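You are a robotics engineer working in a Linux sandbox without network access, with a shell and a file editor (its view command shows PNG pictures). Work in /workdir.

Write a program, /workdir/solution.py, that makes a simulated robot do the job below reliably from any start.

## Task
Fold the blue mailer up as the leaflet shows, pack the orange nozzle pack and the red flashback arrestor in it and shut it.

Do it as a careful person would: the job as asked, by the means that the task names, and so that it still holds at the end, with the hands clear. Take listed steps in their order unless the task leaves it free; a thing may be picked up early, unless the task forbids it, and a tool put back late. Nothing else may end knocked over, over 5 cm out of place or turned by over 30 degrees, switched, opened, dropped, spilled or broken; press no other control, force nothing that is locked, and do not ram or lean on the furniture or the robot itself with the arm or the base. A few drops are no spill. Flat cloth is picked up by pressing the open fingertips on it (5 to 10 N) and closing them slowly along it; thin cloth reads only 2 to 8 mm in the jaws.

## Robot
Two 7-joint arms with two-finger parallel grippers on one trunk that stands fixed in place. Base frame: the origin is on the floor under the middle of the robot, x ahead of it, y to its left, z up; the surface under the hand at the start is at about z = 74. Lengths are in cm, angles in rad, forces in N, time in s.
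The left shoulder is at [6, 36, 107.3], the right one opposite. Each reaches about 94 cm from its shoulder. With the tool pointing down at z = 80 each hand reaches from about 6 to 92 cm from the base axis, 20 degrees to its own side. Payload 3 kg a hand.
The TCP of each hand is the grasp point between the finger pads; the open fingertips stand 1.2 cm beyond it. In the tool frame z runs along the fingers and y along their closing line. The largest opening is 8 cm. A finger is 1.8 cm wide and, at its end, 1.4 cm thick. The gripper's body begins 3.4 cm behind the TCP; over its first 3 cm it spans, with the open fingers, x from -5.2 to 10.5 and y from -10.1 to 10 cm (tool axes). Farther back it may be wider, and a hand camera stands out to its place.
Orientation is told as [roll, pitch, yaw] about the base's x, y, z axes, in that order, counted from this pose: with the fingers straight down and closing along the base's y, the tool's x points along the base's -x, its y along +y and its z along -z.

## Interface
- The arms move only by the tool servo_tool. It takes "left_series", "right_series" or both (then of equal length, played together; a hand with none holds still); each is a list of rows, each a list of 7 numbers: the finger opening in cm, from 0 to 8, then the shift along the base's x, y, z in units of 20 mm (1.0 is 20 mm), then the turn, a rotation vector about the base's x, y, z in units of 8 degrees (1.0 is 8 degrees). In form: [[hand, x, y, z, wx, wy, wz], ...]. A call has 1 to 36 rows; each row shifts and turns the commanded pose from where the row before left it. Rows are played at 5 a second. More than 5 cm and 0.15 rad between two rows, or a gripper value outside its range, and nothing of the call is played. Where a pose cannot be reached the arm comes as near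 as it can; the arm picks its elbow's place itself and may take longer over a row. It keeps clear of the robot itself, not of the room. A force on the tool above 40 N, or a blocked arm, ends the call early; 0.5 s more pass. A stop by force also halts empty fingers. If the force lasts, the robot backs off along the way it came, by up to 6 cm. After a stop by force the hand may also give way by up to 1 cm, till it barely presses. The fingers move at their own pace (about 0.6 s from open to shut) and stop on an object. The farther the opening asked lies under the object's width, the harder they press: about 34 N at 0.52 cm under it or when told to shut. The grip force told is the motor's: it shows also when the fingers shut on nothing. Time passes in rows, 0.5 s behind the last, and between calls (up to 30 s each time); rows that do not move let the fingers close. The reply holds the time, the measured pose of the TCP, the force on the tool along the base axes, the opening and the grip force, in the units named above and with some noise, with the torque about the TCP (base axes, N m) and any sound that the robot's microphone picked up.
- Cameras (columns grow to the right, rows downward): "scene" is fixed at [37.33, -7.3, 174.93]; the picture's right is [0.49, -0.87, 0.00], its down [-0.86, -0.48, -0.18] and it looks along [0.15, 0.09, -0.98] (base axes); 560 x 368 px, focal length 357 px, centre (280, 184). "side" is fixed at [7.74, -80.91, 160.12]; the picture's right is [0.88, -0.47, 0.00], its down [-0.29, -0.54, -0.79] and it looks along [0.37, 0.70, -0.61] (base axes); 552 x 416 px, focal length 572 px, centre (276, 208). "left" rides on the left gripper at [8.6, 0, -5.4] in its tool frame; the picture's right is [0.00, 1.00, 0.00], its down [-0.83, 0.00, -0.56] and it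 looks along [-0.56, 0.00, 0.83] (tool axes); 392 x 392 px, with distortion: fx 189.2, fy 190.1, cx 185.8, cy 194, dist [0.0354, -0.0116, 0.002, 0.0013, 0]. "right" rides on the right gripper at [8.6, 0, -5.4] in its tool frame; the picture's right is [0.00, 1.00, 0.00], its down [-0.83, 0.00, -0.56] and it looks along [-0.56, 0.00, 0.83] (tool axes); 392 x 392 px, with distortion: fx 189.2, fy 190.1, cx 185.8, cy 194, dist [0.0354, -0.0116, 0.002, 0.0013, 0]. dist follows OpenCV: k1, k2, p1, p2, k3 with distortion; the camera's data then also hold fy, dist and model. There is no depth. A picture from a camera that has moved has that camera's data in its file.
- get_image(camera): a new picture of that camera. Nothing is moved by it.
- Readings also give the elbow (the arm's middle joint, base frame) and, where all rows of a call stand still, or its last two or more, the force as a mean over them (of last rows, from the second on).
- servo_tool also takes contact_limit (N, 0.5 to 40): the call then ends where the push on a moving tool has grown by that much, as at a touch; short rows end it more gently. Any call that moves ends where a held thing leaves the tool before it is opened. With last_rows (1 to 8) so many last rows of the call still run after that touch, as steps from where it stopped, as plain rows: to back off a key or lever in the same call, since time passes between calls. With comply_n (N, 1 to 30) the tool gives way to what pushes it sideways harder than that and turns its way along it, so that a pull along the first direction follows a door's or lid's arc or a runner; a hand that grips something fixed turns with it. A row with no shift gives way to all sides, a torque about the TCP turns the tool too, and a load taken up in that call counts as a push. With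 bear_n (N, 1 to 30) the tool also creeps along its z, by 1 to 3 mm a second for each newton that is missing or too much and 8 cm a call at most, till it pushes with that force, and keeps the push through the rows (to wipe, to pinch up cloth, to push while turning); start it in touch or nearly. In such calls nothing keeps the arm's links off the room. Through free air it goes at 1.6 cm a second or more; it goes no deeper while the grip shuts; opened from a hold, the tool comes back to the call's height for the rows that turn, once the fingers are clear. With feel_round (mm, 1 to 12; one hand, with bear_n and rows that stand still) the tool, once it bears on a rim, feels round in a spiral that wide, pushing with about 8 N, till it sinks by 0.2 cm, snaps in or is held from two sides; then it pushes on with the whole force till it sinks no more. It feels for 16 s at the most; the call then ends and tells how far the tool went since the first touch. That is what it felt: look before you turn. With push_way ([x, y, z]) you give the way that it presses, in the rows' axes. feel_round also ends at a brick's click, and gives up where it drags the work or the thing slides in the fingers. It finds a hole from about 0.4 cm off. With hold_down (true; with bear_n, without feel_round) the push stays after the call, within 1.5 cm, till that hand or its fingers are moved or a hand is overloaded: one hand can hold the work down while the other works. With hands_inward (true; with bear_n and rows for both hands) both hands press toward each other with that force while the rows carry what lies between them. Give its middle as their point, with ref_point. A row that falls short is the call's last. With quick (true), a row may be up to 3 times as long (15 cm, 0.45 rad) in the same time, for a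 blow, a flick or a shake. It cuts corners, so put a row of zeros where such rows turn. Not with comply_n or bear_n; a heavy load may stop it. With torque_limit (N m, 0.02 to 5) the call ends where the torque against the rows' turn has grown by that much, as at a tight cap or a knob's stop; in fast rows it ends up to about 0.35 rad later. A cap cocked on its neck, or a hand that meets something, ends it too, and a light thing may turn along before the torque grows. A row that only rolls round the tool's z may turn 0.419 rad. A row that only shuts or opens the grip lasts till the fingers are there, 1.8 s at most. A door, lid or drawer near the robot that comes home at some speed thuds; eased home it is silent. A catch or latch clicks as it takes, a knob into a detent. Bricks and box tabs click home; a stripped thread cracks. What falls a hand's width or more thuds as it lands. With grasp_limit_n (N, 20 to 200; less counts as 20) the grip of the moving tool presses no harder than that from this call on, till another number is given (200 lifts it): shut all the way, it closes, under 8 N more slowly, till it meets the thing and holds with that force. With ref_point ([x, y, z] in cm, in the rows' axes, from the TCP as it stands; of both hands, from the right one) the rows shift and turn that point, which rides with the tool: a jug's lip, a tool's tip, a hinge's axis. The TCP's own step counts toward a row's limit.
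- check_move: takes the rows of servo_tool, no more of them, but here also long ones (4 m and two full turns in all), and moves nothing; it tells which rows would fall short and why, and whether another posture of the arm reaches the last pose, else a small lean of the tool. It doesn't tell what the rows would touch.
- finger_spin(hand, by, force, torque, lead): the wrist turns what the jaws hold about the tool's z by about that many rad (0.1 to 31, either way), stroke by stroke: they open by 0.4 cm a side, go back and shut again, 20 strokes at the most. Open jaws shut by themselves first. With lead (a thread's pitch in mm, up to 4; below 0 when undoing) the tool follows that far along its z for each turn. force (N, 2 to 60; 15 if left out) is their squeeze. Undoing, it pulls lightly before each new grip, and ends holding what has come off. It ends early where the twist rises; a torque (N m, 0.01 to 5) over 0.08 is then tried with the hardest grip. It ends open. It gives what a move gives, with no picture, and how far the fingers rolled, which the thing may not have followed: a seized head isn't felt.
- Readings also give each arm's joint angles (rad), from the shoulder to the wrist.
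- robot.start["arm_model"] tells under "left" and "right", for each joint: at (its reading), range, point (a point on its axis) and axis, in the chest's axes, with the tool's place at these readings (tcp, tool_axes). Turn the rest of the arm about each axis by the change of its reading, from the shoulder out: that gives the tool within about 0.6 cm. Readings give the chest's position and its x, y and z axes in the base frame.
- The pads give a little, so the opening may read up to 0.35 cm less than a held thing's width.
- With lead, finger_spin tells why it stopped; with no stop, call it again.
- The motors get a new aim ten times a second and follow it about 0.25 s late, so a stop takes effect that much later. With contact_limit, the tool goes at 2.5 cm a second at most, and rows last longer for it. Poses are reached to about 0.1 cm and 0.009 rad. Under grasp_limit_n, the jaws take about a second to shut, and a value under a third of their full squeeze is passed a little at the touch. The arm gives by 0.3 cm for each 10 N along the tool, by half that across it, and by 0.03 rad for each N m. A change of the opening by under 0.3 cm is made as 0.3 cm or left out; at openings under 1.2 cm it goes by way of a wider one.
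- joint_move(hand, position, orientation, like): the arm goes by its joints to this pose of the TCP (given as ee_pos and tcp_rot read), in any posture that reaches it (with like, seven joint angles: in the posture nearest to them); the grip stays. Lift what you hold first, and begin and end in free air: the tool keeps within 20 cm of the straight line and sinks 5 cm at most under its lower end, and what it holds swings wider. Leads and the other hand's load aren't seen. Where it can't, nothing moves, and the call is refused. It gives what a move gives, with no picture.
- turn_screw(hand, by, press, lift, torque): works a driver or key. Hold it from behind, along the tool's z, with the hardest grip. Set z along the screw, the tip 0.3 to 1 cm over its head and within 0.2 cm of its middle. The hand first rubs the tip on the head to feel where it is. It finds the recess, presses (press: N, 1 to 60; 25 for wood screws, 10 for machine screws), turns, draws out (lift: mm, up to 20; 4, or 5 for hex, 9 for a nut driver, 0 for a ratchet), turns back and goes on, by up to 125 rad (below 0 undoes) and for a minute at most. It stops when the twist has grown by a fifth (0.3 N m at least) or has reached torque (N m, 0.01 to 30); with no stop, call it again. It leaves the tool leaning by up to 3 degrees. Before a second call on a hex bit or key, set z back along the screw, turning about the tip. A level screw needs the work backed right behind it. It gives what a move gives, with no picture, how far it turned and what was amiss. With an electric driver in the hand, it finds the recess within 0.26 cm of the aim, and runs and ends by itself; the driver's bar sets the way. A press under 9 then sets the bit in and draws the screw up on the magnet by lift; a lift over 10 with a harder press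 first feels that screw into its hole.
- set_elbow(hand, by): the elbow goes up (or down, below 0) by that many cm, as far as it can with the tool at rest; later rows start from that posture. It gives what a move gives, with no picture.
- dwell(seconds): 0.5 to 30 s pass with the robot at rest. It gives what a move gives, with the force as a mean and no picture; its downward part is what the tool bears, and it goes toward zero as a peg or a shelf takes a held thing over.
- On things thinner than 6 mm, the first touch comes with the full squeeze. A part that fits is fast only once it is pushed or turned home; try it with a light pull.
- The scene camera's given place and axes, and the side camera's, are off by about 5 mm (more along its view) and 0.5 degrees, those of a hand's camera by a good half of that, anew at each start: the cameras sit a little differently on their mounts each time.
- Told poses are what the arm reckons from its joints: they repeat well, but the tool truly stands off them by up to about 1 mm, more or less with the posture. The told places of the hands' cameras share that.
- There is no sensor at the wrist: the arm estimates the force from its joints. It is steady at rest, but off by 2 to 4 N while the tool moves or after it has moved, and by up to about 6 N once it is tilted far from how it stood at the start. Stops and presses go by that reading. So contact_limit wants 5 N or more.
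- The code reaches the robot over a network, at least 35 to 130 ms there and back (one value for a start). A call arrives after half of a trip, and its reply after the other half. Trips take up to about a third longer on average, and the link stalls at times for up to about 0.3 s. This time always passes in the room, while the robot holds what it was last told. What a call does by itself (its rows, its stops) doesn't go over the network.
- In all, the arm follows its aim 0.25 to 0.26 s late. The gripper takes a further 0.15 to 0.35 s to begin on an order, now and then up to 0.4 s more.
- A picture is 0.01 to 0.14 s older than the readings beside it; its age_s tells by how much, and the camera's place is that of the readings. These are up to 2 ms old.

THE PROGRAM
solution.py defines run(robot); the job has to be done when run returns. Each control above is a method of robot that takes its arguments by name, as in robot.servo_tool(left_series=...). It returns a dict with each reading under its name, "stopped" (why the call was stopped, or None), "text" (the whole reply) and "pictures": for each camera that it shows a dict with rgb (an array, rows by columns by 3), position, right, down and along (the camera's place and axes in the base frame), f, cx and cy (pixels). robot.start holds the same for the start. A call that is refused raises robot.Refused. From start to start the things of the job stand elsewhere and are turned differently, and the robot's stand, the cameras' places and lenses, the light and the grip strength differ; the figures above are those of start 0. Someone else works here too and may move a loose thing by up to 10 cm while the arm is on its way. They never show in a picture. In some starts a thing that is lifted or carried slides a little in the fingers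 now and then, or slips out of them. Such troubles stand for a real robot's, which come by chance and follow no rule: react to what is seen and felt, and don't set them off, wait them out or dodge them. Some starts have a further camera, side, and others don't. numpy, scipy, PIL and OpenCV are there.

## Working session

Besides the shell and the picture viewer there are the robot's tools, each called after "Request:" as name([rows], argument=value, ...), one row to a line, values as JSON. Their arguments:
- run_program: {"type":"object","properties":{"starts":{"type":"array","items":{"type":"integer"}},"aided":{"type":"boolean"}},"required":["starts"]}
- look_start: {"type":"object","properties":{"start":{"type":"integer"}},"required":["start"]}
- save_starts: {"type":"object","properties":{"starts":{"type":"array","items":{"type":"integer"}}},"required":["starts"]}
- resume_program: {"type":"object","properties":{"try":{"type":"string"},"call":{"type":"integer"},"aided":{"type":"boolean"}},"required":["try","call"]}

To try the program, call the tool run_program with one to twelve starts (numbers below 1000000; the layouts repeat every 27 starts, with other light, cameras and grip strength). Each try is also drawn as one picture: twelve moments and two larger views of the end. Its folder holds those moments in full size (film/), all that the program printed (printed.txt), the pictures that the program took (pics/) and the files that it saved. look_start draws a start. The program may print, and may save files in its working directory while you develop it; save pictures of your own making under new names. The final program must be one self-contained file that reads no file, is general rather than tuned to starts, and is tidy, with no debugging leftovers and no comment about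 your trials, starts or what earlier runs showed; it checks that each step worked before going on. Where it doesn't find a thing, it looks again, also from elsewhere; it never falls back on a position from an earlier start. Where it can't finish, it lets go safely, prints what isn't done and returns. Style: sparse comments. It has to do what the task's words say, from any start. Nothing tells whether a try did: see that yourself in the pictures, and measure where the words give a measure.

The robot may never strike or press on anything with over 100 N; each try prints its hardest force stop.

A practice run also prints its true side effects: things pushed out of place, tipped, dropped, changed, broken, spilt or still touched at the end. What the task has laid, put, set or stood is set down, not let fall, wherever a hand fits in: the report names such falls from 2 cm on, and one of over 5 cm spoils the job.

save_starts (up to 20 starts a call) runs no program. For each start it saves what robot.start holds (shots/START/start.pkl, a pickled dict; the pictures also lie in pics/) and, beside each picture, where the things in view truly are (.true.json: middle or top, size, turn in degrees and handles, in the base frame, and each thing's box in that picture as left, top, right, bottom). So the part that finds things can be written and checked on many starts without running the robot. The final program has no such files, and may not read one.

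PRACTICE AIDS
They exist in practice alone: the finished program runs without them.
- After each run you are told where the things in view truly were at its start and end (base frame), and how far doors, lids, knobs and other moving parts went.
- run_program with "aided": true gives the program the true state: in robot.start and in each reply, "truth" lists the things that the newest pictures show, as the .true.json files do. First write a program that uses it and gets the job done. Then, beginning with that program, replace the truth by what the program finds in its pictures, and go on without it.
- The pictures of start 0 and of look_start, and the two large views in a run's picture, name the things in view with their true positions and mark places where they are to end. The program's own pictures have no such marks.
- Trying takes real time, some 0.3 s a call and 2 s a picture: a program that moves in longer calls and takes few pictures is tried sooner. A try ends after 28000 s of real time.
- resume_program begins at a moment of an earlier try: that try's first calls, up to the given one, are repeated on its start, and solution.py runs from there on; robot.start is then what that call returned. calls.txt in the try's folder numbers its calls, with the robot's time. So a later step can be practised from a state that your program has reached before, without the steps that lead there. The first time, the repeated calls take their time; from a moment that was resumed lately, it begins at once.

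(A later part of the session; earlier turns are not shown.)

```bash
cd /workdir; cat dev/rig.py
```

```text
import re
from collections import namedtuple
from contextlib import suppress
from functools import partial

import numpy as np
import cv2
from scipy.ndimage import map_coordinates
from scipy.spatial.transform import Rotation

DEG = np.pi / 180
TABLE = 74.0
LEFT, RIGHT = 1, -1
SIDES = (LEFT, RIGHT)
HAND = {LEFT: 'left', RIGHT: 'right'}
DOWN = np.diag([-1.0, 1.0, -1.0])


class Trouble(Exception):
    pass


def vec(*a):
    return np.array(a, float)


def turn(axis, deg):
    return Rotation.from_rotvec(np.eye(3)['xyz'.index(axis)] * deg * DEG).as_matrix()


def cos(deg):
    return np.cos(deg * DEG)


def sin(deg):
    return np.sin(deg * DEG)


def rise(deg):
    """Unit vector that rises by this angle from the x axis."""
    return vec(cos(deg), 0, sin(deg))


def half_turn(deg):
    return (deg + 90) % 180 - 90


def steps(a, b, size):
    return np.linspace(a, b, int(np.ceil(abs(b - a) / size - 1e-6)) + 1)


def upright(s=0, out=0.0, back=0.0):
    """Jaws along y, camera toward the robot; leaning out to side s and back to the robot."""
    return turn('x', -s * out) @ turn('y', -back) @ DOWN


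def sideways(s, out):
    """Jaws along x, camera on top; leaning out to side s."""
    return turn('x', -s * out) @ turn('z', 90 * s) @ DOWN


def tip(R, opening, way):
    """Offset from the TCP of the fingertip corner (or edge) that leads along `way`."""
    pts = np.array([[x, y, 1.22] for x in (-0.9, 0.9) for y in (-opening / 2 - 1.43, opening / 2 + 1.43)]) @ R.T
    lead = pts @ way
    return pts[lead > lead.max() - 0.01].mean(0)


class Rig:
    """Moves the hands through (position, rotation, opening) waypoints given in the mailer's frame."""

    def __init__(self, robot):
        self.robot = robot
        self.reading = robot.start
        self.origin, self.axes = vec(50, 0, TABLE), np.eye(3)
        self.aim = {s: self.measured(s) for s in SIDES}
        self.opening = {s: float(np.clip(self.width(s), 0, 8)) for s in SIDES}
        self.carrier = None
        self.clicks = 0

    def call(self, control, **arguments):
        try:
            self.reading = getattr(self.robot, control)(**arguments)
        except self.robot.Refused as refusal:
            raise Trouble(str(refusal)) from refusal
        self.clicks += sum(heard.count('click') for heard in re.findall(r'heard:.*', self.reading['text']))

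    def measured(self, s):
        r, h = self.reading, HAND[s]
        return vec(*r[h + '_ee_pos']), Rotation.from_euler('xyz', r[h + '_tcp_rot']).as_matrix() @ DOWN

    def local(self, pose):
        return self.axes.T @ (pose[0] - self.origin), self.axes.T @ pose[1]

    def pose(self, s):
        return self.local(self.measured(s))

    def target(self, s):
        return self.local(self.aim[s])

    def width(self, s):
        return self.reading[HAND[s] + '_grip_width']

    def trim(self, *sides):
        """Counts further moves from where the hands truly are, which cancels their standing error."""
        self.aim.update({s: self.measured(s) for s in sides})

    def settle(self, s, p, R, posture):
        """Brings the arm to the posture nearest to `posture` that gives this pose in the base frame."""
        with suppress(Trouble):
            self.call('joint_move', hand=HAND[s], position=p.tolist(), like=posture,
                      orientation=Rotation.from_matrix(R @ DOWN).as_euler('xyz').tolist())
            self.trim(s)

    def wait(self, seconds):
        self.call('dwell', seconds=seconds)

    def jaws(self, s, opening, rest=3, **options):
        self.move({s: (None, None, opening)}, rest=rest, **options)

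    def move(self, paths, step=2.5, swing=7.0, rest=0, tries=4, **options):
        """Plays the hands' paths together; `step` (cm) and `swing` (degrees) limit each row. Tells whether a touch ended it."""
        paths = {s: p if isinstance(p, list) else [p] for s, p in paths.items()}
        now = {s: (*self.aim[s], self.opening[s]) for s in paths}
        rows, reached = {s: [] for s in paths}, {s: [] for s in paths}
        for i in range(max(map(len, paths.values()))):
            legs = {}
            for s, path in paths.items():
                p, R, g = (*path[min(i, len(path) - 1)], None, None)[:3]
                p = now[s][0] if p is None else self.origin + self.axes @ p
                R = now[s][1] if R is None else self.axes @ R
                legs[s] = (p - now[s][0], Rotation.from_matrix(R @ now[s][1].T).as_rotvec(), now[s][2] if g is None else g)
            n = max(max(np.linalg.norm(d) / step, np.linalg.norm(w) / DEG / swing) for d, w, _ in legs.values())
            n = max(1, int(np.ceil(n - 1e-6)))
            for s, (d, w, g) in legs.items():
                for _ in range(n):
                    now[s] = (now[s][0] + d / n, Rotation.from_rotvec(w / n).as_matrix() @ now[s][1], float(g))
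                    rows[s].append([float(x) for x in (g, *(d / n / 2), *(w / n / DEG / 8))])
                    reached[s].append(now[s])
        for s in paths:
            rows[s] += [[now[s][2]] + [0.0] * 6] * rest
            reached[s] += [now[s]] * rest
        total = len(rows[s])
        for a in range(0, total, 36):
            self.call('servo_tool', **{HAND[s] + '_series': rows[s][a:a + 36] for s in paths}, **options)
            for s in paths:
                *self.aim[s], self.opening[s] = reached[s][min(a + 36, total) - 1]
            why = self.reading['stopped']
            if 'out of reach' in self.reading['text']:
                self.trim(*paths)
                raise Trouble('a pose was out of reach')
            if not why:
                continue
            # A stop drops both hands' aims, so the hand that stood still has to take up its press again.
            still = {s: self.target(s) for s in SIDES if s not in paths}
            self.trim(*SIDES)
            if still and tries:
                self.move(still, step=0.3, rest=1, tries=0)
            if 'contact_limit' in options and 'passed its limit' not in why:
                return True
            row = re.search(r'row (\d+)', why)
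            jolted = any(HAND[s] + ' hand' in why for s in still)
            brushed = 'left the tool' in why and not self.carrier
            if not (tries and row and (jolted or brushed)):
                raise Trouble(why)
            left_over = {s: [(*self.local(w[:2]), w[2]) for w in reached[s][a + max(int(row[1]) - 2, 0):]] for s in paths}
            return self.move(left_over, step, swing, 0, tries - 1, **options)
        return False
```

```bash
cd /workdir; cat dev/job.py
```

```text
Step = namedtuple('Step', 'what act done outcomes leeway', defaults=[1.0])

# The mailer's x, y and yaw at which both hands reach all of it best, and how far from them they still do.
BEST, LEEWAY = vec(53.3, 4.5, 0), vec(6.5, 9.5, 6)


class Job:
    """Folds, packs and shuts the mailer. A side s names a hand as well; angles are in degrees from flat."""

    def __init__(self, robot):
        self.rig = Rig(robot)
        self.mounts = {s: np.zeros(6) for s in SIDES}
        self.state = dict.fromkeys(POSE + list(PANELS)[1:], 0.0)
        self.loose, self.views, self.locked = [], [], set()

    def plan(self):
        state = self.state
        raised = {'back': 90, 'lid': 57, 'front': 30, ('back ear', LEFT): -41, ('back ear', RIGHT): -41}
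        plan = [Step('lift the lid off the table', self.prime_back_wall, lambda: self.lid_slope() > 11, [{'back': 15, 'lid': 15}]),
                Step('fold the back wall up', self.back_wall, lambda: state['back'] > 80 and state['front'] > 18,
                     [raised, {**raised, 'front': 0}, {'back': 40, 'lid': 45}]),
                Step('fold the front wall up', self.front_wall, lambda: state['front'] > 75, [{'front': 83}])]
        for s in SIDES:
            plan.append(Step(f'fold the {HAND[s]} ears in', partial(self.ears, s), lambda s=s: not self.open_ears(s),
                             [{('front ear', s): 95, ('back ear', s): 95}]))
        for s in SIDES:
            rolled = [{('outer', s): o, ('top', s): t, ('inner', s): i} for o, t, i in ((90, 70, 108), (43, 54, 62), (45, 60, 2), (40, 10, 6))]
            plan.append(Step(f'fold and lock the {HAND[s]} side', partial(self.side, s), lambda s=s: s in self.locked, rolled))
        for item in ITEMS:
            plan.append(Step(f'pack the {item.name}', partial(self.pack, item), lambda item=item: self.packed(item), []))
        return plan + [
            Step('fold the wings and the tuck flap', self.flaps, lambda: state['tuck'] > 28 and min(state['wing', s] for s in SIDES) > 88,
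                 [{'lid': 91, 'tuck': 60, ('wing', LEFT): 103, ('wing', RIGHT): 103}, {'tuck': 60},
                  {'tuck': 60, ('wing', LEFT): 103}, {'tuck': 60, ('wing', LEFT): 103, ('wing', RIGHT): 55}], 0.75),
            Step('lower the lid', self.lower_lid, lambda: state['lid'] > 122, [{'lid': 131}]),
            Step('shut the lid', self.shut, lambda: state['lid'] > 168, [{'lid': 180, 'tuck': 89}, {'lid': 143}])]

    def achieve(self, step, tries=6):
        self.loose += dict.fromkeys(name for outcome in step.outcomes for name in outcome if name not in self.loose)
        for attempt in range(tries):
            try:
                self.square_up(0.6 if attempt > 1 else step.leeway)
                self.park()
                self.make_room()
                step.act()
            except Trouble:
                self.retreat()
            self.look(step.outcomes)
            if step.done():
                return
        raise Trouble(f'could not {step.what}')

    # Looking

    def park(self, *sides):
        """Takes the hands up beside the mailer, with the elbows turned out."""
        rig = self.rig
        places = {s: (vec(58, self.near_best(1)[1] + 22 * s, 101), upright(s, 10, -15)) for s in sides or SIDES}
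        rig.move({s: (*rig.local(place), 8) for s, place in places.items()}, step=4)
        for s, place in places.items():
            rig.settle(s, *place, [0.3 * s, 0.5, -0.3 * s, 2.0, 0, 1.0, 0])

    def view(self, s):
        return View(s, self.rig.robot.get_image(camera=HAND[s])['pictures'][HAND[s]], self.mounts[s])

    def near_best(self, share):
        """The x, y and yaw nearest to the mailer's within this share of the leeway."""
        return np.clip([self.state[k] for k in POSE], BEST - share * LEEWAY, BEST + share * LEEWAY)

    def views_from(self, vantage):
        middle = vec(*self.near_best(0.9)[:2], TABLE)
        poses = {s: [(vec(-6.4, 20 * s, 29), upright(s, 25)),
                     (vec(6, 24 * s, 27), sideways(-s, -5)),
                     (vec(2, 24 * s, 30), upright(s, 10, -15))][vantage] for s in SIDES}
        self.rig.move({s: (*self.rig.local((middle + p, R)), 8) for s, (p, R) in poses.items()}, step=4, rest=1)
        return [self.view(s) for s in SIDES]

    def adopt(self, state):
        self.state.update(state)
        self.rig.origin, self.rig.axes = vec(state['x'], state['y'], TABLE), turn('z', state['yaw'])

    def survey(self):
        """Finds the flat blank, and fits the mounts of the hands' cameras to it."""
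        ahead = [{**self.state, 'x': 52, 'y': y} for y in (-15, 15)]
        self.views = [View(s, self.rig.robot.start['pictures'][HAND[s]], self.mounts[s]) for s in SIDES]
        for _ in range(3):
            state, share = locate(self.views, ahead, [])
            if share > 0.3:
                self.adopt(state)
            self.views = self.views_from(0) + self.views_from(1)
            mounts = {s: np.zeros(6) for s in SIDES}
            state, share = refine(self.views, locate(self.views, [self.state], [])[0], POSE, mounts)
            if share > 0.75:
                self.mounts = mounts
                self.adopt(state)
                return
            self.views = self.views_from(2)
        raise Trouble('could not find the flat mailer')

    def look(self, outcomes):
        """Fits the mailer to new pictures; `outcomes` are the changes that the last step may have made."""
        changes = [{name: a for name, a in outcome.items() if name in self.loose} for outcome in outcomes]
        guesses = [{**self.state, **change} for change in changes if change] + [dict(self.state)]
        self.views = []
        for vantage, needed in ((0, 0.6), (2, 0.5), (1, 0.35)):
            self.views += self.views_from(vantage)
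            state, share = locate(self.views, guesses, self.loose)
            if share > needed:
                self.adopt(state)
                return
        raise Trouble('could not make out the mailer')

    def has_moved(self, s):
        """Whether the camera of hand s sees the mailer elsewhere; if so, that place is taken over."""
        state, share = locate([self.view(s)], [self.state], [])
        moved = share > 0.4 and np.hypot(state['x'] - self.state['x'], state['y'] - self.state['y']) > 0.8
        if moved:
            self.adopt(state)
        return moved

    def spot(self, item, views):
        """The item's x, y and direction in the mailer's frame, or None."""
        found = [sighting for view in views for sighting in view.sightings(item)]
        if not found:
            return None
        x, y, direction = min(found, key=lambda sighting: sighting[0])[1]
        p, _ = self.rig.local((vec(x, y, TABLE), np.eye(3)))
        return vec(p[0], p[1], half_turn(direction - self.state['yaw']))

    def find(self, item):
        place = self.spot(item, self.views)
        posts = [(s, x, y * s) for s in (item.side, -item.side) for x, y in ((0, 33), (-8, 22), (8, 42))]
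        while place is None:
            if not posts:
                raise Trouble(f'could not find the {item.name}')
            s, x, y = posts.pop(0)
            self.rig.move({s: (vec(x, y, 26), upright(), 8)}, step=4, rest=1)
            place = self.spot(item, [self.view(s)])
        return place

    # Holding and letting go

    def hold_down(self, s, x, y, R, above=12, check=True):
        """Presses the card on the table with the open fingertips."""
        rig = self.rig
        p = vec(x, y, 0.8) - tip(R, 8, vec(0, 0, -1))
        rig.move({s: [(p + vec(0, 0, above), R, 8), (p,)]}, step=4, rest=1)
        if check and self.has_moved(-s):
            raise Trouble('the mailer has moved')
        rig.trim(s)
        rig.move({s: (p - vec(0, 0, 1.1),)}, step=0.3, rest=1)

    def lift_off(self, s, by=12):
        p = self.rig.target(s)[0]
        self.rig.move({s: [(p + vec(0, 0, 1.5),), (p + vec(0, 0, by),)]}, step=3)

    def draw_back(self, s, by):
        p, R = self.rig.target(s)
        self.rig.move({s: (p - by * R[:, 2],)})

    def grip(self, s, p, R, opening=5):
        """Takes a flap by its faces, coming in along the fingers."""
        rig = self.rig
        before = p - 6 * R[:, 2]
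        rig.move({s: [(before + vec(0, 3 * s, 4), R, opening), (before,)]}, step=4, rest=1)
        rig.trim(s)
        rig.move({s: (p,)}, step=1.5)
        self.pinch(s)

    def pinch(self, s):
        self.rig.jaws(s, 0, rest=4)
        self.check_pinch(s)

    def check_pinch(self, s):
        if not 0.15 < self.rig.width(s) < 0.8:
            raise Trouble('the fingers have no flat hold on the card')

    def pinch_front(self, s):
        """Holds the mailer by the top of its front wall."""
        rig = self.rig
        R, p = sideways(s, 44), vec(-HALF_X - 0.15, 5.3 * s, 6.1)
        rig.move({s: [(p + vec(-0.5, 5 * s, 12), R, 4.5), (p + vec(-0.5, 0, 3),)]}, step=4, rest=1)
        if self.has_moved(-s):
            raise Trouble('the mailer has moved')
        rig.trim(s)
        rig.move({s: [(p + vec(-0.5, 0, 0),), (p, None, 2.5)]}, step=0.8)
        self.pinch(s)

    def free_front(self, s):
        self.rig.jaws(s, 3, rest=4)
        self.lift_off(s)

    def square_up(self, share):
        """Drags the mailer back, if it has got to where the hands would not reach all of it."""
        rig, state = self.rig, self.state
        if state['lid'] > 75 or (self.near_best(share) == [state[k] for k in POSE]).all():
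            return
        s = RIGHT if state['yaw'] + state['y'] > BEST[1] else LEFT
        self.park()
        if state['front'] > 70:
            self.pinch_front(s)
        else:
            self.hold_down(s, 0.8, 11 * s, upright(back=-5))
        held = rig.target(s)
        self.adopt(dict(zip(POSE, self.near_best(0.5)), yaw=0.0))
        rig.move({s: held}, step=0.7, swing=2, rest=1)
        (self.free_front if state['front'] > 70 else self.lift_off)(s)
        self.look([])

    def retreat(self):
        """Lets go of everything and clears the hands."""
        rig = self.rig
        if rig.carrier:
            self.put_back(rig.carrier)
        for s in sorted(SIDES, key=rig.width):
            with suppress(Trouble):
                rig.jaws(s, min(rig.width(s) + 2, 8), rest=4, grasp_limit_n=200)
            with suppress(Trouble):
                self.draw_back(s, 7)
                self.lift_off(s, max(2, 18 - rig.pose(s)[0][2]))

    # Back and front walls

    def prime_back_wall(self):
        """Lifts the lid by the rear edge of its left wing, so that a finger fits under it."""
        rig = self.rig
        self.hold_down(RIGHT, -4.2, 0, upright(back=22))
        R = turn('z', 25) @ sideways(LEFT, 35)
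        corner = tip(R, 0, vec(-0.95, -0.3, -1))

        def at(a, push=None, lift=0.07):
            r = 17.0 - (push or np.interp(a, (0, 10, 30, 66), (0.8, 0.9, 1.6, 1.8)))
            return vec(HALF_X + r * cos(a), 10.4, lift + (r + PIVOT) * sin(a)) - corner, R, 0

        first = max(self.lid_slope() - 2, 0)
        rig.move({LEFT: [(at(first, -1, 14)[0] + vec(-4, 6, 0), R, 0), at(first, -1, 3)]}, step=4)
        for height, step in ((0.6, 1), (0.25, 0.08), (0.09, 0.08)):
            rig.move({LEFT: at(first, -0.7, height)}, step=step, rest=1)
            rig.trim(LEFT)
        rig.move({LEFT: at(first, lift=0.02)}, step=0.2)
        rig.move({LEFT: [at(a) for a in steps(first + 2, 66, 4)]}, step=1.2)
        rig.move({LEFT: [at(a) for a in steps(62, 38, 4)] + [at(34, -1.2), (at(34, -1.5)[0] + vec(0, 9, 3),)]}, step=1.5)
        self.lift_off(RIGHT)

    def lid_slope(self):
        return (self.state['back'] + 2 * self.state['lid']) / 3

    @staticmethod
    def on_wing(wall, lid, tilt=0.0, taut=0.0):
        """Left hand on the lid's wing, for these angles of the back wall to the floor, and of lid and floor to the table."""
        p = vec(-HALF_X, 12.6, PIVOT) + 2 * HALF_X * rise(tilt) + (WALL + taut) * rise(wall + tilt) + 7.3 * rise(lid)
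        return p, turn('y', 90 - lid) @ sideways(LEFT, 55)

    def scoop_lid(self):
        """Slides a finger under the left wing, raises the lid with it and shuts the fingers on the wing."""
        rig = self.rig
        R = turn('y', 20) @ sideways(LEFT, 50)

        def at(a):
            opening = np.interp(a, (20, 68), (8, 1.5))
            return self.on_wing(a - 3, a + 3)[0] + vec(0, np.interp(a, (26, 60), (1.7, 0)), 0) - rise(-20) * opening / 2, R, opening

        first = max(self.lid_slope() - 10, 9)
        p, _, opening = at(first)
        rig.move({LEFT: [(p + vec(0, 6.5, 5.5), R, opening), (p + vec(0, 3.5, 0),)]}, rest=1)
        rig.trim(LEFT)
        rig.move({LEFT: (p,)}, step=0.5)
        rig.move({LEFT: [at(a) for a in steps(first, 68, 6)]}, step=0.8)
        self.pinch(LEFT)

    def back_wall(self):
        """Overbends the back wall by the lid; then tilts the floor up from the held front wall, which starts that crease."""
        rig, state = self.rig, self.state
        self.hold_down(RIGHT, -4.2, 0, upright(back=22))
        if state['back'] < 60:
            self.scoop_lid()
        else:
            self.grip(LEFT, *self.on_wing(state['back'], state['lid']))
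        # Drawn taut, the lid can bend back against the wall, whichever way it was bent before.
        rig.move({LEFT: [self.on_wing(a, np.interp(a, (65, 90, 125), (71, 78, 95)), taut=np.interp(a, (65, 75, 100, 125), (0, 1.3, 1.3, 0)))
                         for a in steps(max(65, state['back']), 135, 5)]}, step=1)
        self.check_pinch(LEFT)
        rig.move({LEFT: self.on_wing(163, 95)}, step=0.3, rest=1, contact_limit=17)
        rig.wait(8)
        rig.move({LEFT: [self.on_wing(a, np.interp(a, (83, 163), (60, 95))) for a in steps(163, 83, 6)]}, step=1.2)
        if state['front'] < 18:
            self.lift_off(RIGHT, 2)
            self.hold_down(RIGHT, -8.6, -2, upright(back=22), above=1.5, check=False)

            def tilt(a, b, **options):
                rig.move({LEFT: [self.on_wing(83, min(60 + t, 80), t) for t in steps(a, b, 5)]}, **options)

            tilt(0, 62, step=1.5, rest=3)
            rig.wait(4)
            tilt(62, 32, step=1.5)
            self.lift_off(RIGHT, 4)
            tilt(32, 0, step=1)
        self.lift_off(RIGHT, 8)
        rig.jaws(LEFT, 3)
        self.draw_back(LEFT, 7)

    def front_wall(self):
        rig = self.rig
        self.hold_down(LEFT, 0.8, 11, upright(back=-5))
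        R = turn('y', -25) @ sideways(RIGHT, 44)

        def at(a, r=5.0):
            return vec(-HALF_X, -5.5, PIVOT) + r * rise(180 - a) - 0.15 * rise(90 - a) - tip(R, 0, vec(1, 0, -0.6)), R, 0

        p = at(13, 7)[0]
        rig.move({RIGHT: [(p + vec(1, 0, 11), R, 0), (p + vec(0, 0, 4),), (p,)]}, step=3, rest=1)
        rig.trim(RIGHT)
        rig.move({RIGHT: [at(a, np.interp(a, (16, 30, 60), (5.6, 5.4, 5.0))) for a in steps(16, 70, 8)]}, step=0.5)
        rig.move({RIGHT: [at(a) for a in steps(78, 134, 8)]}, step=1)
        rig.move({RIGHT: at(150)}, step=0.3, rest=1)
< truncated lines 318-377 >
...t, opening / 2, opening)

    def raise_side(self, s):
        """The other hand tips the mailer, so that a finger fits under side s; that finger raises it and starts to curl it."""
        rig = self.rig
        held, edge = rig.target(-s), vec(0, -s * HALF_Y, 0)

        def tipped(a):
            return edge + turn('x', s * a) @ (held[0] - edge), turn('x', s * a) @ held[1]

        def under(outer, curl=None):
            point = self.on_side(outer, curl or 0.4 * outer - 3, np.interp(outer, (8, 40), (5.5, 3)))
            return self.finger_at(s, point, 33, -1.43)

        p, R, _ = self.finger_at(s, (24.3, 4.0), 30, -1.43)
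        rig.move({s: [(p + vec(0, 0, 12), R, 0), (p + vec(0, 0, 1),), (p,)]}, step=4)
        rig.trim(s)
        rig.move({-s: tipped(12)}, swing=2, rest=1)
        rig.move({s: (p - vec(0, 2.8 * s, 0),)}, step=0.5)
        rig.move({s: [under(a) for a in (21, 24, 27, 30)], -s: [tipped(a) for a in (9, 6, 3, 0)]}, step=0.5)
        rig.move({s: [under(a) for a in steps(36, 48, 6)]}, step=0.6)
        rig.move({s: [under(a, np.interp(a, (48, 80, 92), (16, 20, 50))) for a in steps(54, 92, 6)]}, step=0.8)
        rig.jaws(s, 7.4, rest=4)

    def raise_curled_side(self, s):
        """Raises a side that has sprung back curled, with the fingers round the curl."""
        rig = self.rig

        def round_it(outer):
            point = vec(HALF_Y, 0, PIVOT) + 4.5 * rise(outer) + 0.15 * rise(outer - 90)
            opening = np.interp(outer, (60, 92), (7.5, 6))
            return self.finger_at(s, point[::2], np.interp(outer, (50, 92), (45, 33)), opening / 2, opening)

        first = np.clip(self.state['outer', s] - 14, 28, 70)
        p, R, opening = round_it(first)
        rig.move({s: [(p + vec(0, 7 * s, 10), R, opening), (p - 6 * R[:, 2],)]}, step=4, rest=1)
        rig.trim(s)
        rig.move({s: [round_it(a) for a in steps(first, 92, 6)]}, step=0.7)

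    def lock_side(self, s):
        """Pinches the double wall and presses it down till both tabs click into their slots."""
        rig = self.rig
        astride, heard = partial(self.astride, s), rig.clicks
        rig.move({s: [astride(3.6, 5), astride(2.8), astride(2.3)]}, step=0.3, rest=1)
        # The tabs drag on the floor; rocking the pinch lifts them along.
        rig.move({s: [astride(1.95, 4), astride(1.6, 8), astride(1.25, 12)]}, step=0.3, swing=2, rest=2)
        rig.jaws(s, 0)
        for _ in range(3):
            rig.move({s: astride(1)[:2]}, swing=2, rest=2)
            if rig.width(s) < 1.1:
                break
            rig.move({s: astride(1.25, 12)[:2]}, swing=2, rest=2)
        for _ in range(4):
            rig.move({s: (astride(1)[0], upright(), 1.5)}, swing=2, rest=4, grasp_limit_n=200)
            if rig.clicks < heard + 2:
                rig.move({s: (astride(1, z=1.73)[0],)}, step=0.3, rest=2)
                rig.jaws(s, 0, rest=6, grasp_limit_n=20)
                rig.jaws(s, 1.5, rest=4, grasp_limit_n=200)
            rig.move({s: (astride(1, z=1.3)[0],)}, step=0.2, rest=2)
            if rig.clicks >= heard + 2:
                fixed = {'front': 90, 'back': 88.5, ('front ear', s): 90, ('back ear', s): 90, ('outer', s): 90, ('top', s): 87, ('inner', s): 93}
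                self.state.update(fixed)
                self.loose = [name for name in self.loose if name not in fixed]
                self.locked.add(s)
                break
        rig.move({s: (astride(1)[0], None, 3)}, rest=3)
        self.lift_off(s, 14)

    def side(self, s):
        rig = self.rig
        curled = self.state['top', s] + self.state['inner', s] > 100
        self.pinch_front(-s)
        (self.raise_curled_side if curled else self.raise_side)(s)
        rig.move({s: [self.backed(s, c) for c in steps(100 if curled else 55, 137, 7)]}, step=0.4)
        self.lock_side(s)
        self.free_front(-s)

    # Items

    def packed(self, item):
        place = self.spot(item, self.views)
        return place is not None and abs(place[0]) < 4.5 and abs(place[1]) < 7.5

    def make_room(self):
        """Slides items away that lie where the hands have to work."""
        for item in ITEMS:
            place = self.spot(item, self.views)
            if place is None or not -17 < place[0] < 24 or self.packed(item):
                continue
            x, y, direction = place
            nearest = abs(y) - abs(item.length / 2 * sin(direction)) - abs(item.width / 2 * cos(direction))
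            if abs(y) < 24.5 if len(self.locked) == 2 else nearest < 26.5:
                self.slide_away(item, LEFT if y > 0 else RIGHT, place)

    def close_look(self, item, s, pose):
        self.rig.move({s: pose}, step=4, rest=1)
        self.views = [self.view(s)]
        place = self.spot(item, self.views)
        if place is None:
            raise Trouble(f'lost sight of the {item.name}')
        return place

    def slide_away(self, item, s, place):
        rig = self.rig
        x, y, _ = self.close_look(item, s, (vec(place[0] - 3, place[1], 20), upright(), 8))
        R = sideways(s, 25)
        p = vec(x, y - 0.3 * s, 0) - tip(R, 0, vec(0, 0, -1))
        rig.move({s: [(p + vec(0, 3 * s, 16), R, 0), (p + vec(0, 0, 5),)]}, step=3, rest=1)
        rig.move({s: (p + vec(0, 0, 0.8),)}, step=0.3, contact_limit=6)
        rig.move({s: (rig.target(s)[0] + vec(0, 34 * s - y, 0),)}, step=0.8, bear_n=6)
        rig.trim(s)
        self.lift_off(s)
        self.close_look(item, s, (vec(x - 3, 34 * s, 20), upright(), 8))
        self.park(s)

    def take(self, item):
        """Picks an item up with the nearer hand, and returns that hand."""
        rig = self.rig
        place = self.find(item)
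        s = LEFT if place[1] > 0 else RIGHT

        def over(place, height):
            if abs(place[1]) < 23.5:
                raise Trouble(f'the {item.name} lies too near the mailer')
            return vec(place[0], place[1], height), turn('z', place[2]) @ upright(), 8

        for _ in range(4):
            aim = self.close_look(item, s, over(place, 12))
            place = self.close_look(item, s, over(aim, 5))
            if np.hypot(*(place - aim)[:2]) < 0.8 and abs(half_turn(place[2] - aim[2])) < 8:
                break
        rig.trim(s)
        if rig.move({s: over(aim, 1.6)}, step=1, contact_limit=12):
            raise Trouble(f'the fingers came down on the {item.name}')
        rig.jaws(s, 0, rest=6, grasp_limit_n=30)
        rig.carrier = s
        self.check_hold(item)
        return s

    def check_hold(self, item):
        if not 1.5 < self.rig.width(self.rig.carrier) < item.width + 0.6:
            raise Trouble(f'the {item.name} is not held')

    def set_down(self, s, p):
        rig = self.rig
        rig.trim(s)
        if rig.move({s: (p,)}, step=0.8, rest=1, contact_limit=8) and rig.pose(s)[0][2] > p[2] + 2.5:
            raise Trouble('something is in the way')
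        rig.carrier = None
        rig.jaws(s, min(rig.width(s) + 1, 8), rest=4, grasp_limit_n=200)
        self.lift_off(s, 10)

    def put_back(self, s):
        """Sets what the hand still holds down beside the mailer."""
        rig = self.rig
        with suppress(Trouble):
            if rig.width(s) > 1.5 and rig.pose(s)[0][2] > 2:
                self.lift_off(s, max(2, 12 - rig.pose(s)[0][2]))
                rig.move({s: [(vec(4, 32 * s, 12), upright()), (vec(4, 32 * s, 5),)]}, step=2)
                self.set_down(s, vec(4, 32 * s, 1.6))
        rig.carrier = None

    def pack(self, item):
        rig = self.rig
        inside = [self.spot(other, self.views) for other in ITEMS if self.packed(other)]
        s = self.take(item)
        slot = -int(np.copysign(1, inside[0][1])) if inside else s
        R, spot = upright(slot, -13), vec(0.8, 3.5 * slot, 2.45)
        rig.move({s: [(rig.target(s)[0] + vec(0, 0, 9.4),), (vec(-0.5, 23 * s, 12), upright())]}, step=2)
        for _ in range(3):
            self.check_hold(item)
            rig.move({s: (spot + vec(0, 0, 7.5), R)}, step=2, rest=1)
            if not self.has_moved(-s):
                break
        self.check_hold(item)
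        self.set_down(s, spot)

    # Wings and tuck flap

    @staticmethod
    def on_lid(lid, p, R, opening=None):
        """Carries a pose that is given for an upright lid over to a lid at this angle to the table."""
        Q = turn('y', 90 - lid)
        return LID_HINGE + Q @ (p - LID_HINGE), Q @ R, opening

    def wing_grip(self, s, lid, a=0.0, back=0.0):
        Q = turn('z', s * a)
        R = Q @ sideways(-s, -60)
        return self.on_lid(lid, vec(HALF_X, s * LID_Y, 13.0) + Q @ vec(0, 3.9 * s, 0) - back * R[:, 2], R)[:2]

    def tuck_grip(self, s, lid, a=0.0, back=0.0):
        Q = turn('y', -a)
        R = Q @ sideways(s, 62)
        return self.on_lid(lid, LID_HINGE + vec(0, 6.2 * s, LID) + Q @ vec(0, 0, 4.2) - back * R[:, 2], R)[:2]

    def wing_sweep(self, s, lid, a):
        """One fingertip behind the wing at its angle a; from 90 on, the other backs the lid."""
        r = np.interp(a, (20, 90, 130), (4.4, 3.8, 3.0))
        pad = -r * sin(a) + 0.15 * cos(a) + 1.43 * np.interp(a, (80, 110), (1, 0))
        opening = np.interp(a, (50, 80), (0, 1)) * max(np.interp(a, (100, 130), (1.3, 0.15)) - pad, 0)
        p = vec(HALF_X + pad + opening / 2, s * (LID_Y + r * cos(a) + 0.15 * sin(a) + 1.36), 13.6)
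        return self.on_lid(lid, p, sideways(-s, -80), opening)

    def fold_tuck(self, s, lid):
        rig = self.rig
        at, first = partial(self.tuck_grip, s, lid), self.state['tuck']
        self.grip(s, *at(first), 4)
        rig.move({s: [at(a) for a in steps(first, 108, 6)]}, step=1.2, rest=1)
        rig.wait(3)
        rig.move({s: [at(a) for a in steps(108, 60, 7)]})
        rig.jaws(s, 3)
        rig.move({s: [at(60, 6), at(20, 10)]})

    def twist_wing(self, s, lid):
        """Twists the gripped wing to start its crease, and lets it go."""
        rig = self.rig
        rig.move({s: [self.wing_grip(s, lid, a) for a in steps(0, 84, 6)]}, step=1.2, rest=1)
        rig.wait(3)
        rig.move({s: [self.wing_grip(s, lid, a) for a in steps(84, 45, 7)]})
        rig.jaws(s, 3)
        self.draw_back(s, 5.5)

    def squeeze_wing(self, s, lid):
        """Sweeps the wing over and squeezes it flat on the lid, and keeps that hold."""
        rig = self.rig
        p, R, _ = self.wing_sweep(s, lid, 15)
        rig.move({s: [(p + vec(-1, 5 * s, 0), R, 0), (p + vec(0, 3 * s, 0),), (p,)]}, rest=1)
        rig.trim(s)
        rig.move({s: [self.wing_sweep(s, lid, a) for a in (*steps(15, 80, 10), 80, 80, *steps(80, 160, 10))]}, step=0.6, rest=2)
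        rig.move({s: (self.wing_sweep(s, lid, 172)[0], None, 0)}, rest=4)
        if not 0.45 < rig.width(s) < 1.2:
            raise Trouble('the wing is not folded')

    def free_wing(self, s, lid):
        p, R, _ = self.wing_sweep(s, 90, 172)
        path = [(vec(HALF_X + 0.15 - 0.44 * g, p[1], p[2]), R, g) for g in steps(1.4, 7.4, 0.6)]
        path.append((path[-1][0] + vec(0, 7 * s, 0), R))
        self.rig.move({s: [self.on_lid(lid, *pose) for pose in path]}, step=1)

    def flaps(self):
        """One hand holds the lid by a wing while the other folds; then both bend the lid forward, so that it stands upright."""
        rig, lid = self.rig, self.state['lid']
        flat = [s for s in SIDES if self.state['wing', s] < 25]
        if RIGHT in flat:
            self.grip(RIGHT, *self.wing_grip(RIGHT, lid), 5)
        else:
            self.pinch_front(RIGHT)
        if self.state['tuck'] < 28:
            self.fold_tuck(LEFT, lid)
        if LEFT in flat:
            self.grip(LEFT, *self.wing_grip(LEFT, lid), 4)
            self.twist_wing(LEFT, lid)
        self.squeeze_wing(LEFT, lid)
        if RIGHT in flat:
            self.twist_wing(RIGHT, lid)
        else:
            self.free_front(RIGHT)
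            self.park(RIGHT)
        self.squeeze_wing(RIGHT, lid)
        rig.move({s: [self.wing_sweep(s, a, 172)[:2] for a in steps(lid, 116, 6)] for s in SIDES}, step=1, rest=2)
        rig.wait(3)
        rig.move({s: [self.wing_sweep(s, a, 172)[:2] for a in steps(116, 92, 6)] for s in SIDES}, step=1)
        for s in SIDES:
            self.free_wing(s, 92)

    # Lid

    @staticmethod
    def lid_point(lid, along):
        return LID_HINGE + along * rise(lid) + 0.15 * rise(lid - 90)

    def lower_lid(self):
        """Bends the lid down with a fingertip, so that it stays low enough for one hand to span it and the tuck flap."""
        rig = self.rig
        R = upright(LEFT, 0, -5)

        def at(a):
            return self.lid_point(a, np.interp(a, (90, 150), (10.8, 9))) - R @ vec(0.9, 0, 1.22), R, 0

        first = self.state['lid'] - 19
        p = at(first)[0]
        rig.move({LEFT: [(p + vec(1.5, 6, 10), R, 0), (p + vec(1.5, 0, 5),), (p,)]}, step=3, rest=1)
        rig.trim(LEFT)
        rig.move({LEFT: [at(a) for a in steps(first, 160, 5)]}, step=0.8)
        rig.wait(4)
        rig.move({LEFT: [at(a) for a in steps(160, 110, 6)]}, step=1)
        self.lift_off(LEFT, 8)

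    def back_up(self, s):
        """Sets a fingertip behind the back wall, so that the mailer cannot slide away."""
        rig = self.rig
        R = turn('z', -s * 30) @ sideways(s, 65)
        p = vec(HALF_X + 0.2, 6 * s, 4.8) - tip(R, 0, vec(-1, 0, 0))
        rig.move({s: [(p + vec(1.5, 12 * s, 10), R, 0), (p + vec(1.5, 4 * s, 1),), (p + vec(1, 0, 0),)]}, step=3, rest=1)
        rig.trim(s)
        rig.move({s: (p,)}, step=0.3)

    def shut(self):
        """One finger bears on the lid while the other draws the tuck flap in behind the front wall; then the lid is pressed home."""
        rig = self.rig

        def at(lid, opening=8.0, tilt=None):
            tilt = max(152 - lid, -8) if tilt is None else tilt
            R = turn('y', tilt) @ sideways(LEFT, 15)
            return self.lid_point(lid, 5.8) + vec(0, -3, 0) - rise(-tilt) * opening / 2 - R @ vec(-0.9, 0, 1.22), R, opening

        self.back_up(RIGHT)
        p, R, _ = at(122, 8, 26)
        rig.move({LEFT: [(p - 9 * R[:, 2] + vec(-4, 5, 0), R, 8), (p - 3 * R[:, 2],)]}, step=3, rest=1)
        rig.trim(LEFT)
        rig.move({LEFT: [at(a, 8, 26) for a in steps(122, 145, 4)] + [at(145, 8, a) for a in steps(26, 7, 3)]}, step=0.5)
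        rig.move({LEFT: [at(145, g) for g in steps(7.65, 5.55, 0.35)]}, rest=3)
        rig.move({LEFT: [at(a, 5.55) for a in steps(145, 160, 2)]}, rest=1)
        rig.move({LEFT: [at(160, g) for g in steps(5.9, 8, 0.35)]}, rest=2)
        rig.move({LEFT: [at(a) for a in steps(160, 183, 2)]}, rest=3)
        self.lift_off(LEFT, 8)
        p = rig.target(RIGHT)[0]
        rig.move({RIGHT: [(p + vec(1.5, 0, 0),), (p + vec(1.5, -8, 4),)]})


def run(robot):
    job = Job(robot)
    plan = job.plan()
    try:
        job.survey()
        while plan:
            job.achieve(plan[0])
            plan.pop(0)
    except Trouble as trouble:
        job.retreat()
        print(f'Stopped: {trouble}. Not done: ' + '; '.join(step.what for step in plan) + '.')
```

```bash
cd /workdir; sed -n 315,380p dev/job.py; cat dev/dbg.py; cat dev/sum.sh
```

```text
        rig.move({RIGHT: [at(a, np.interp(a, (16, 30, 60), (5.6, 5.4, 5.0))) for a in steps(16, 70, 8)]}, step=0.5)
        rig.move({RIGHT: [at(a) for a in steps(78, 134, 8)]}, step=1)
        rig.move({RIGHT: at(150)}, step=0.3, rest=1)
        rig.wait(8)
        rig.move({RIGHT: [at(a) for a in steps(150, 70, 8)] + [(at(70)[0] + vec(-1, -3, 6),)]}, step=1.2)
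        self.lift_off(LEFT)

    # Ears

    def open_ears(self, s):
        return [end for end, name in ((-1, 'front ear'), (1, 'back ear')) if self.state[name, s] < 84]

    @staticmethod
    def on_ear(s, end, a):
        """One finger behind the front (end -1) or back (end 1) ear at its angle a; from 90 on, the other backs the wall."""
        R = sideways(s, np.interp(a, (-20, 40), (66, 60)))
        r = np.interp(a, (0, 20, 90, 130), (5.75, 4.4, 3.8, 3.0))
        wall = HALF_X + np.interp(a, (90, 150), (0.4 if end < 0 else 0.2, 0.1))
        pad = wall - r * sin(a) + 0.15 * cos(a) + 1.43 * np.interp(a, (80, 110), (1, 0))
        backing = wall + np.interp(a, (90, 150), (0.9, 0.15))
        opening = np.interp(a, (50, 80), (0, 1)) * max(backing - pad, 0)
        y = 9.5 + r * cos(a) + 0.15 * sin(a) - np.interp(a, (0, 20), (1.1, 0))
        return vec(end * (pad + opening / 2), s * (y + 1.51), np.interp(a, (-20, 40), (3.7, 3.3))), R, opening

    def ears(self, s):
        rig = self.rig
        self.hold_down(-s, 0, -s * 19, sideways(-s, 30))
        for end in self.open_ears(s):
            at = partial(self.on_ear, s, end)
            first = -46 if end > 0 else -10
            p, R, _ = at(first)
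            p = p + vec(end, 0, 0)
            rig.move({s: [(p + vec(0, 7 * s, 8), R, 0), (p + vec(0, 3.5 * s, 1.5),), (p,)]}, step=3, rest=1)
            rig.trim(s)
            rig.move({s: [at(a) for a in (*steps(first, 80, 10), 80, 80, *steps(80, 165, 10))]}, step=0.6, rest=2)
            rig.wait(3)
            p = at(80)[0]
            rig.move({s: [at(a) for a in steps(165, 80, 10)] + [(p + vec(0, 3 * s, 0),), (p + vec(0, 8 * s, 2.5),)]}, step=1)
        self.lift_off(-s)

    # Side walls

    @staticmethod
    def on_side(outer, curl, along):
        """(y, z) of a point on the inner wall's underside, for the outer wall's angle and the inner wall's angle to it."""
        p = vec(HALF_Y, 0, PIVOT) + WALL * rise(outer) + 0.7 * rise(outer + curl / 2) + along * rise(outer + curl)
        return (p + 0.15 * rise(outer + curl - 90))[::2]

    @staticmethod
    def finger_at(s, point, out, across, opening=0.0):
        """Pose that puts the spot `across` outward from the middle of the fingers' end at the (y, z) of side s."""
        R = upright(s, out)
        return vec(0, s * point[0], point[1]) - R @ vec(0, s * across, 1.22), R, opening

    def backed(self, s, curl):
        """The inner finger on the inner wall, the outer finger behind the outer wall."""
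        out = np.interp(curl, (90, 170), (33, 0))
        point = self.on_side(92, curl, 3)
        opening = (HALF_Y + np.interp(curl, (55, 69, 90), (3.2, 1.5, 0.1)) - point[0]) / cos(out)
        return self.finger_at(s, point, out, -opening / 2, opening)

    def astride(self, s, opening, out=0.0, z=2.9):
        return self.finger_at(s, (HALF_Y + 0.17, z), out, opening / 2, opening)

    def raise_side(self, s):
        """The other hand tips the mailer, so that a finger fits under side s; that finger raises it and starts to curl it."""


import pickle, sys, time, copy
np.set_printoptions(precision=2, suppress=True, linewidth=200)
def note(*a):
    with open('marks.txt','a') as f: print(*a,file=f)
NAME={'front':'front wall','back':'back wall','lid':'lid','tuck':'tuck flap'}
SHORT={'x':'x','y':'y','yaw':'yaw','front':'F','back':'B','lid':'Lid','tuck':'T'}
for s_ in SIDES:
    for k_,(v_,w_) in {'front ear':('front ear','Fe'),'back ear':('back ear','Be'),'outer':('outer wall','O'),'top':('wall top','T'),'inner':('inner wall','I'),'wing':('lid wing','W')}.items():
        NAME[k_,s_]=HAND[s_]+' '+v_; SHORT[k_,s_]=HAND[s_][0]+w_
SH={'blue mailer '+v:SHORT[k] for k,v in NAME.items()}
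TN={'nozzle pack':'orange nozzle pack','flashback arrestor':'red flashback arrestor'}
def caller():
    f=sys._getframe(1); names=[]
    while f:
        if isinstance(f.f_locals.get('self'),Job) and f.f_code.co_name not in('achieve',) and f.f_code.co_filename==Job.plan.__code__.co_filename and f.f_lineno<DBG_LINE: names.append((f.f_code.co_name,f.f_lineno))
        f=f.f_back
    return '%s:%d'%names[0] if names else '-'
DBG_LINE=note.__code__.co_firstlineno
class Spy:
    def __init__(s,robot):
        s.r=robot; s.start=robot.start; s.Refused=robot.Refused; s.log=[]; s.tr={}; s.cur={}; s.n=0; s.shown={}; s.w=''; s.O0=None; s.job=None; s.it={}; s.last=robot.start; s.see(robot.start,'start','')
    def ang(s): return {SH[k]:s.tr[k]['now'] for k in SH if k in s.tr}
    def see(s,r,tag,name):
        s.cur={t['name']:t for t in r.get('truth',[])}; s.tr.update(s.cur); m=s.tr.get('blue mailer'); o=''
        if 'left_ee_pos' in r and name!='get_image':
            s.last=r
            ex=[l for l in r.get('text','').split('\n') if l and not l.startswith(('left_','right_','clock','chest','left joints','right joints','stops so far'))]
            if ex and s.n: o+=' NOTE '+' '.join(ex)[:130]
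            s.log.append(dict(tag=tag,n=s.n,t=r['clock'],q={h:np.array(r[h+'_joint angles']) for h in('left','right')},pose={h:(np.array(r[h+'_ee_pos']),Rotation.from_euler('xyz',r[h+'_tcp_rot']).as_matrix()@DOWN) for h in('left','right')},g={h:r[h+'_grip_width'] for h in('left','right')},F={h:r[h+'_wrist_force'] for h in('left','right')},floor=m and (turn('z',m['yaw']+90),np.array(m['centre'])),ang=s.ang(),O0=s.O0 or (m and m['centre']),truth=s.cur))
            if tag.startswith(('lock_side','jaws','pinch','take','squeeze')): o+=' g%.2f/%.2f'%(r['left_grip_width'],r['right_grip_width'])
            for h in ('left','right'):
                F=np.linalg.norm(r[h+'_wrist_force'])
                if F>26: o+=' %sF%.0f'%(h[0],F)
        if m:
            s.O0=s.O0 or m['centre']
            ch={k:a for k,a in s.ang().items() if abs(a-s.shown.get(k,0))>2.5}; s.shown.update(ch)
            o+=''.join(f" {k}={a:.0f}" for k,a in ch.items())
            w=np.array([*m['centre'],m['yaw']*.2])
            if isinstance(s.w,str) or np.abs(w-s.w).max()>.25: s.w=w; o+=' @%.1f,%.1f,%.1f y%.0f'%(*(np.array(m['centre'])-[0,0,74.15]),m['yaw']+90)+(f" t{m['tilt']}" if m['tilt'] else '')
            for n in TN.values():
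                if n in s.cur:
                    c=np.array(s.cur[n]['centre'])
                    if np.abs(c-s.it.get(n,0)).max()>.35: s.it[n]=c; o+=' %s%s y%.0f t%s'%(n[:3],c-m['centre'],s.cur[n]['yaw'],s.cur[n]['tilt'])
        if o: note(f'[{s.n}] {tag}{o}')
        return r
    def __getattr__(s,name):
        def f(**k):
            s.n+=1
            try: r=getattr(s.r,name)(**k)
            except s.Refused as e: note(f'[{s.n}] {caller()} REFUSED {str(e)[:150]}'); s.n-=1; raise
            return s.see(r,caller(),name)
        return f
def true_state(t):
    m=t['blue mailer']; st={k:t.get('blue mailer '+v,{}).get('now',0) for k,v in NAME.items()}
    st['lid']+=st['back']; st.update(x=m['centre'][0],y=m['centre'][1],yaw=m['yaw']+90.); return st
def debug(robot,resume=None,stop=None,hook=None):
    spy=Spy(robot); LOOKS=[]; STATES=[]; G=globals(); locate0=G['locate']; t0=time.time()
    def locate(views,guesses,loose):
        c=time.process_time(); state,share=locate0(views,guesses,loose); tag=caller()
        o=f'   {tag} share {share:.2f} n{len(views)} {time.process_time()-c:.1f}s'
        if 'blue mailer' in spy.tr:
            t=true_state(spy.tr); o+=' '+' '.join(f"{SHORT[k]}{state[k]-t[k]:+.2f}" for k in POSE)+' '+' '.join(f"{SHORT[k]}{state[k]:.0f}({t[k]:.0f})" for k in loose if k in SHORT and (abs(state[k]-t[k])>2.5 or k in('front','back','lid')))
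        else: o+=' '+' '.join(f"{SHORT[k]}{state[k]:.1f}" for k in POSE)+' '+' '.join(f"{SHORT[k]}{state[k]:.0f}" for k in loose)
        note(o); LOOKS.append(dict(tag=tag.split(':')[0],n=spy.n,pics=[(v.side,v.told) for v in views],guesses=copy.deepcopy(guesses),loose=list(loose),state=dict(state),share=share,mounts=copy.deepcopy(spy.job.mounts),truth=dict(spy.tr)))
        return state,share
    G['locate']=locate
    def wrap(name,after):
        f0=getattr(Job,name)
        def f(job,*a,**k):
            r=f0(job,*a,**k); after(job,a,r); return r
        setattr(Job,name,f)
    def seen(job,a,r):
        t=spy.tr.get(TN[a[0].name]); o=''
        if t: o='true %s %.0f'%(job.rig.local((np.array(t['centre']),np.eye(3)))[0][:2],half_turn(t['yaw']-job.state['yaw']))
        note('   close',a[0].name,r,o)
    wrap('close_look',seen)
    wrap('packed',lambda job,a,r: r and note('   packed',a[0].name,job.spot(a[0],job.views)))
    def surveyed(job,a,r):
        note('   survey',{k:np.round(v,2) for k,v in job.mounts.items()},' '.join(f"{k}{job.state[k]-(true_state(spy.tr)[k] if spy.tr else 0):+.2f}" for k in POSE))
    wrap('survey',surveyed)
    init=Trouble.__init__
    Trouble.__init__=lambda e,*a:(init(e,*a),note('TROUBLE',caller(),str(a[0])[:170]))[0]
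    job=spy.job=Job(spy); plan=job.plan(); total=len(plan)
    try:
        if resume:
            job.mounts={s:np.array(v) for s,v in resume['mounts'].items()}; job.adopt(resume['state']); job.loose=resume['loose']; job.locked=set(resume['locked']); plan=plan[resume['step']:]
            job.views=[job.view(s) for s in SIDES]
        else: job.survey()
        if hook: hook(job)
        while plan and total-len(plan)!=stop:
            STATES.append(dict(call=spy.n,step=total-len(plan),state={k:float(v) for k,v in job.state.items()},loose=list(job.loose),locked=list(job.locked),mounts={s:v.tolist() for s,v in job.mounts.items()}))
            note('==',total-len(plan),plan[0].what,'call',spy.n,'clock %.0f real %.0f'%(spy.last['clock'],time.time()-t0))
            job.achieve(plan[0]); plan.pop(0)
    except Trouble as trouble:
        job.retreat(); print(f'Stopped: {trouble}. Not done: ' + '; '.join(step.what for step in plan) + '.')
    finally:
        STATES.append(dict(call=spy.n,step=total-len(plan),state={k:float(v) for k,v in job.state.items()},loose=list(job.loose),locked=list(job.locked),mounts={s:v.tolist() for s,v in job.mounts.items()}))
        note('== end call',spy.n,'clock %.0f real %.0f'%(spy.last['clock'],time.time()-t0),' '.join('%s=%.0f'%x for x in spy.ang().items()))
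        pickle.dump(LOOKS,open('looks.pkl','wb')); pickle.dump(spy.log,open('log.pkl','wb')); pickle.dump(STATES,open('states.pkl','wb'))
#!/bin/bash
for d in /workdir/runs/$1*; do echo "#### ${d##*/}"; awk '/^== end/{print; next} /^==/{st=$2; n=0; next} /^   look/{n++; if(n>1) print "step",st,"look",n,$0; if($3<0.62) print "LOW",st,$0} /TROUBLE|REFUSED|NOTE|square_up/{ if($0!~/click, click/ && $0!~/slide_away.*changed by as much/) print "step",st,$0}' $d/marks.txt | cut -c1-165 | head -${2:-14}; done
```

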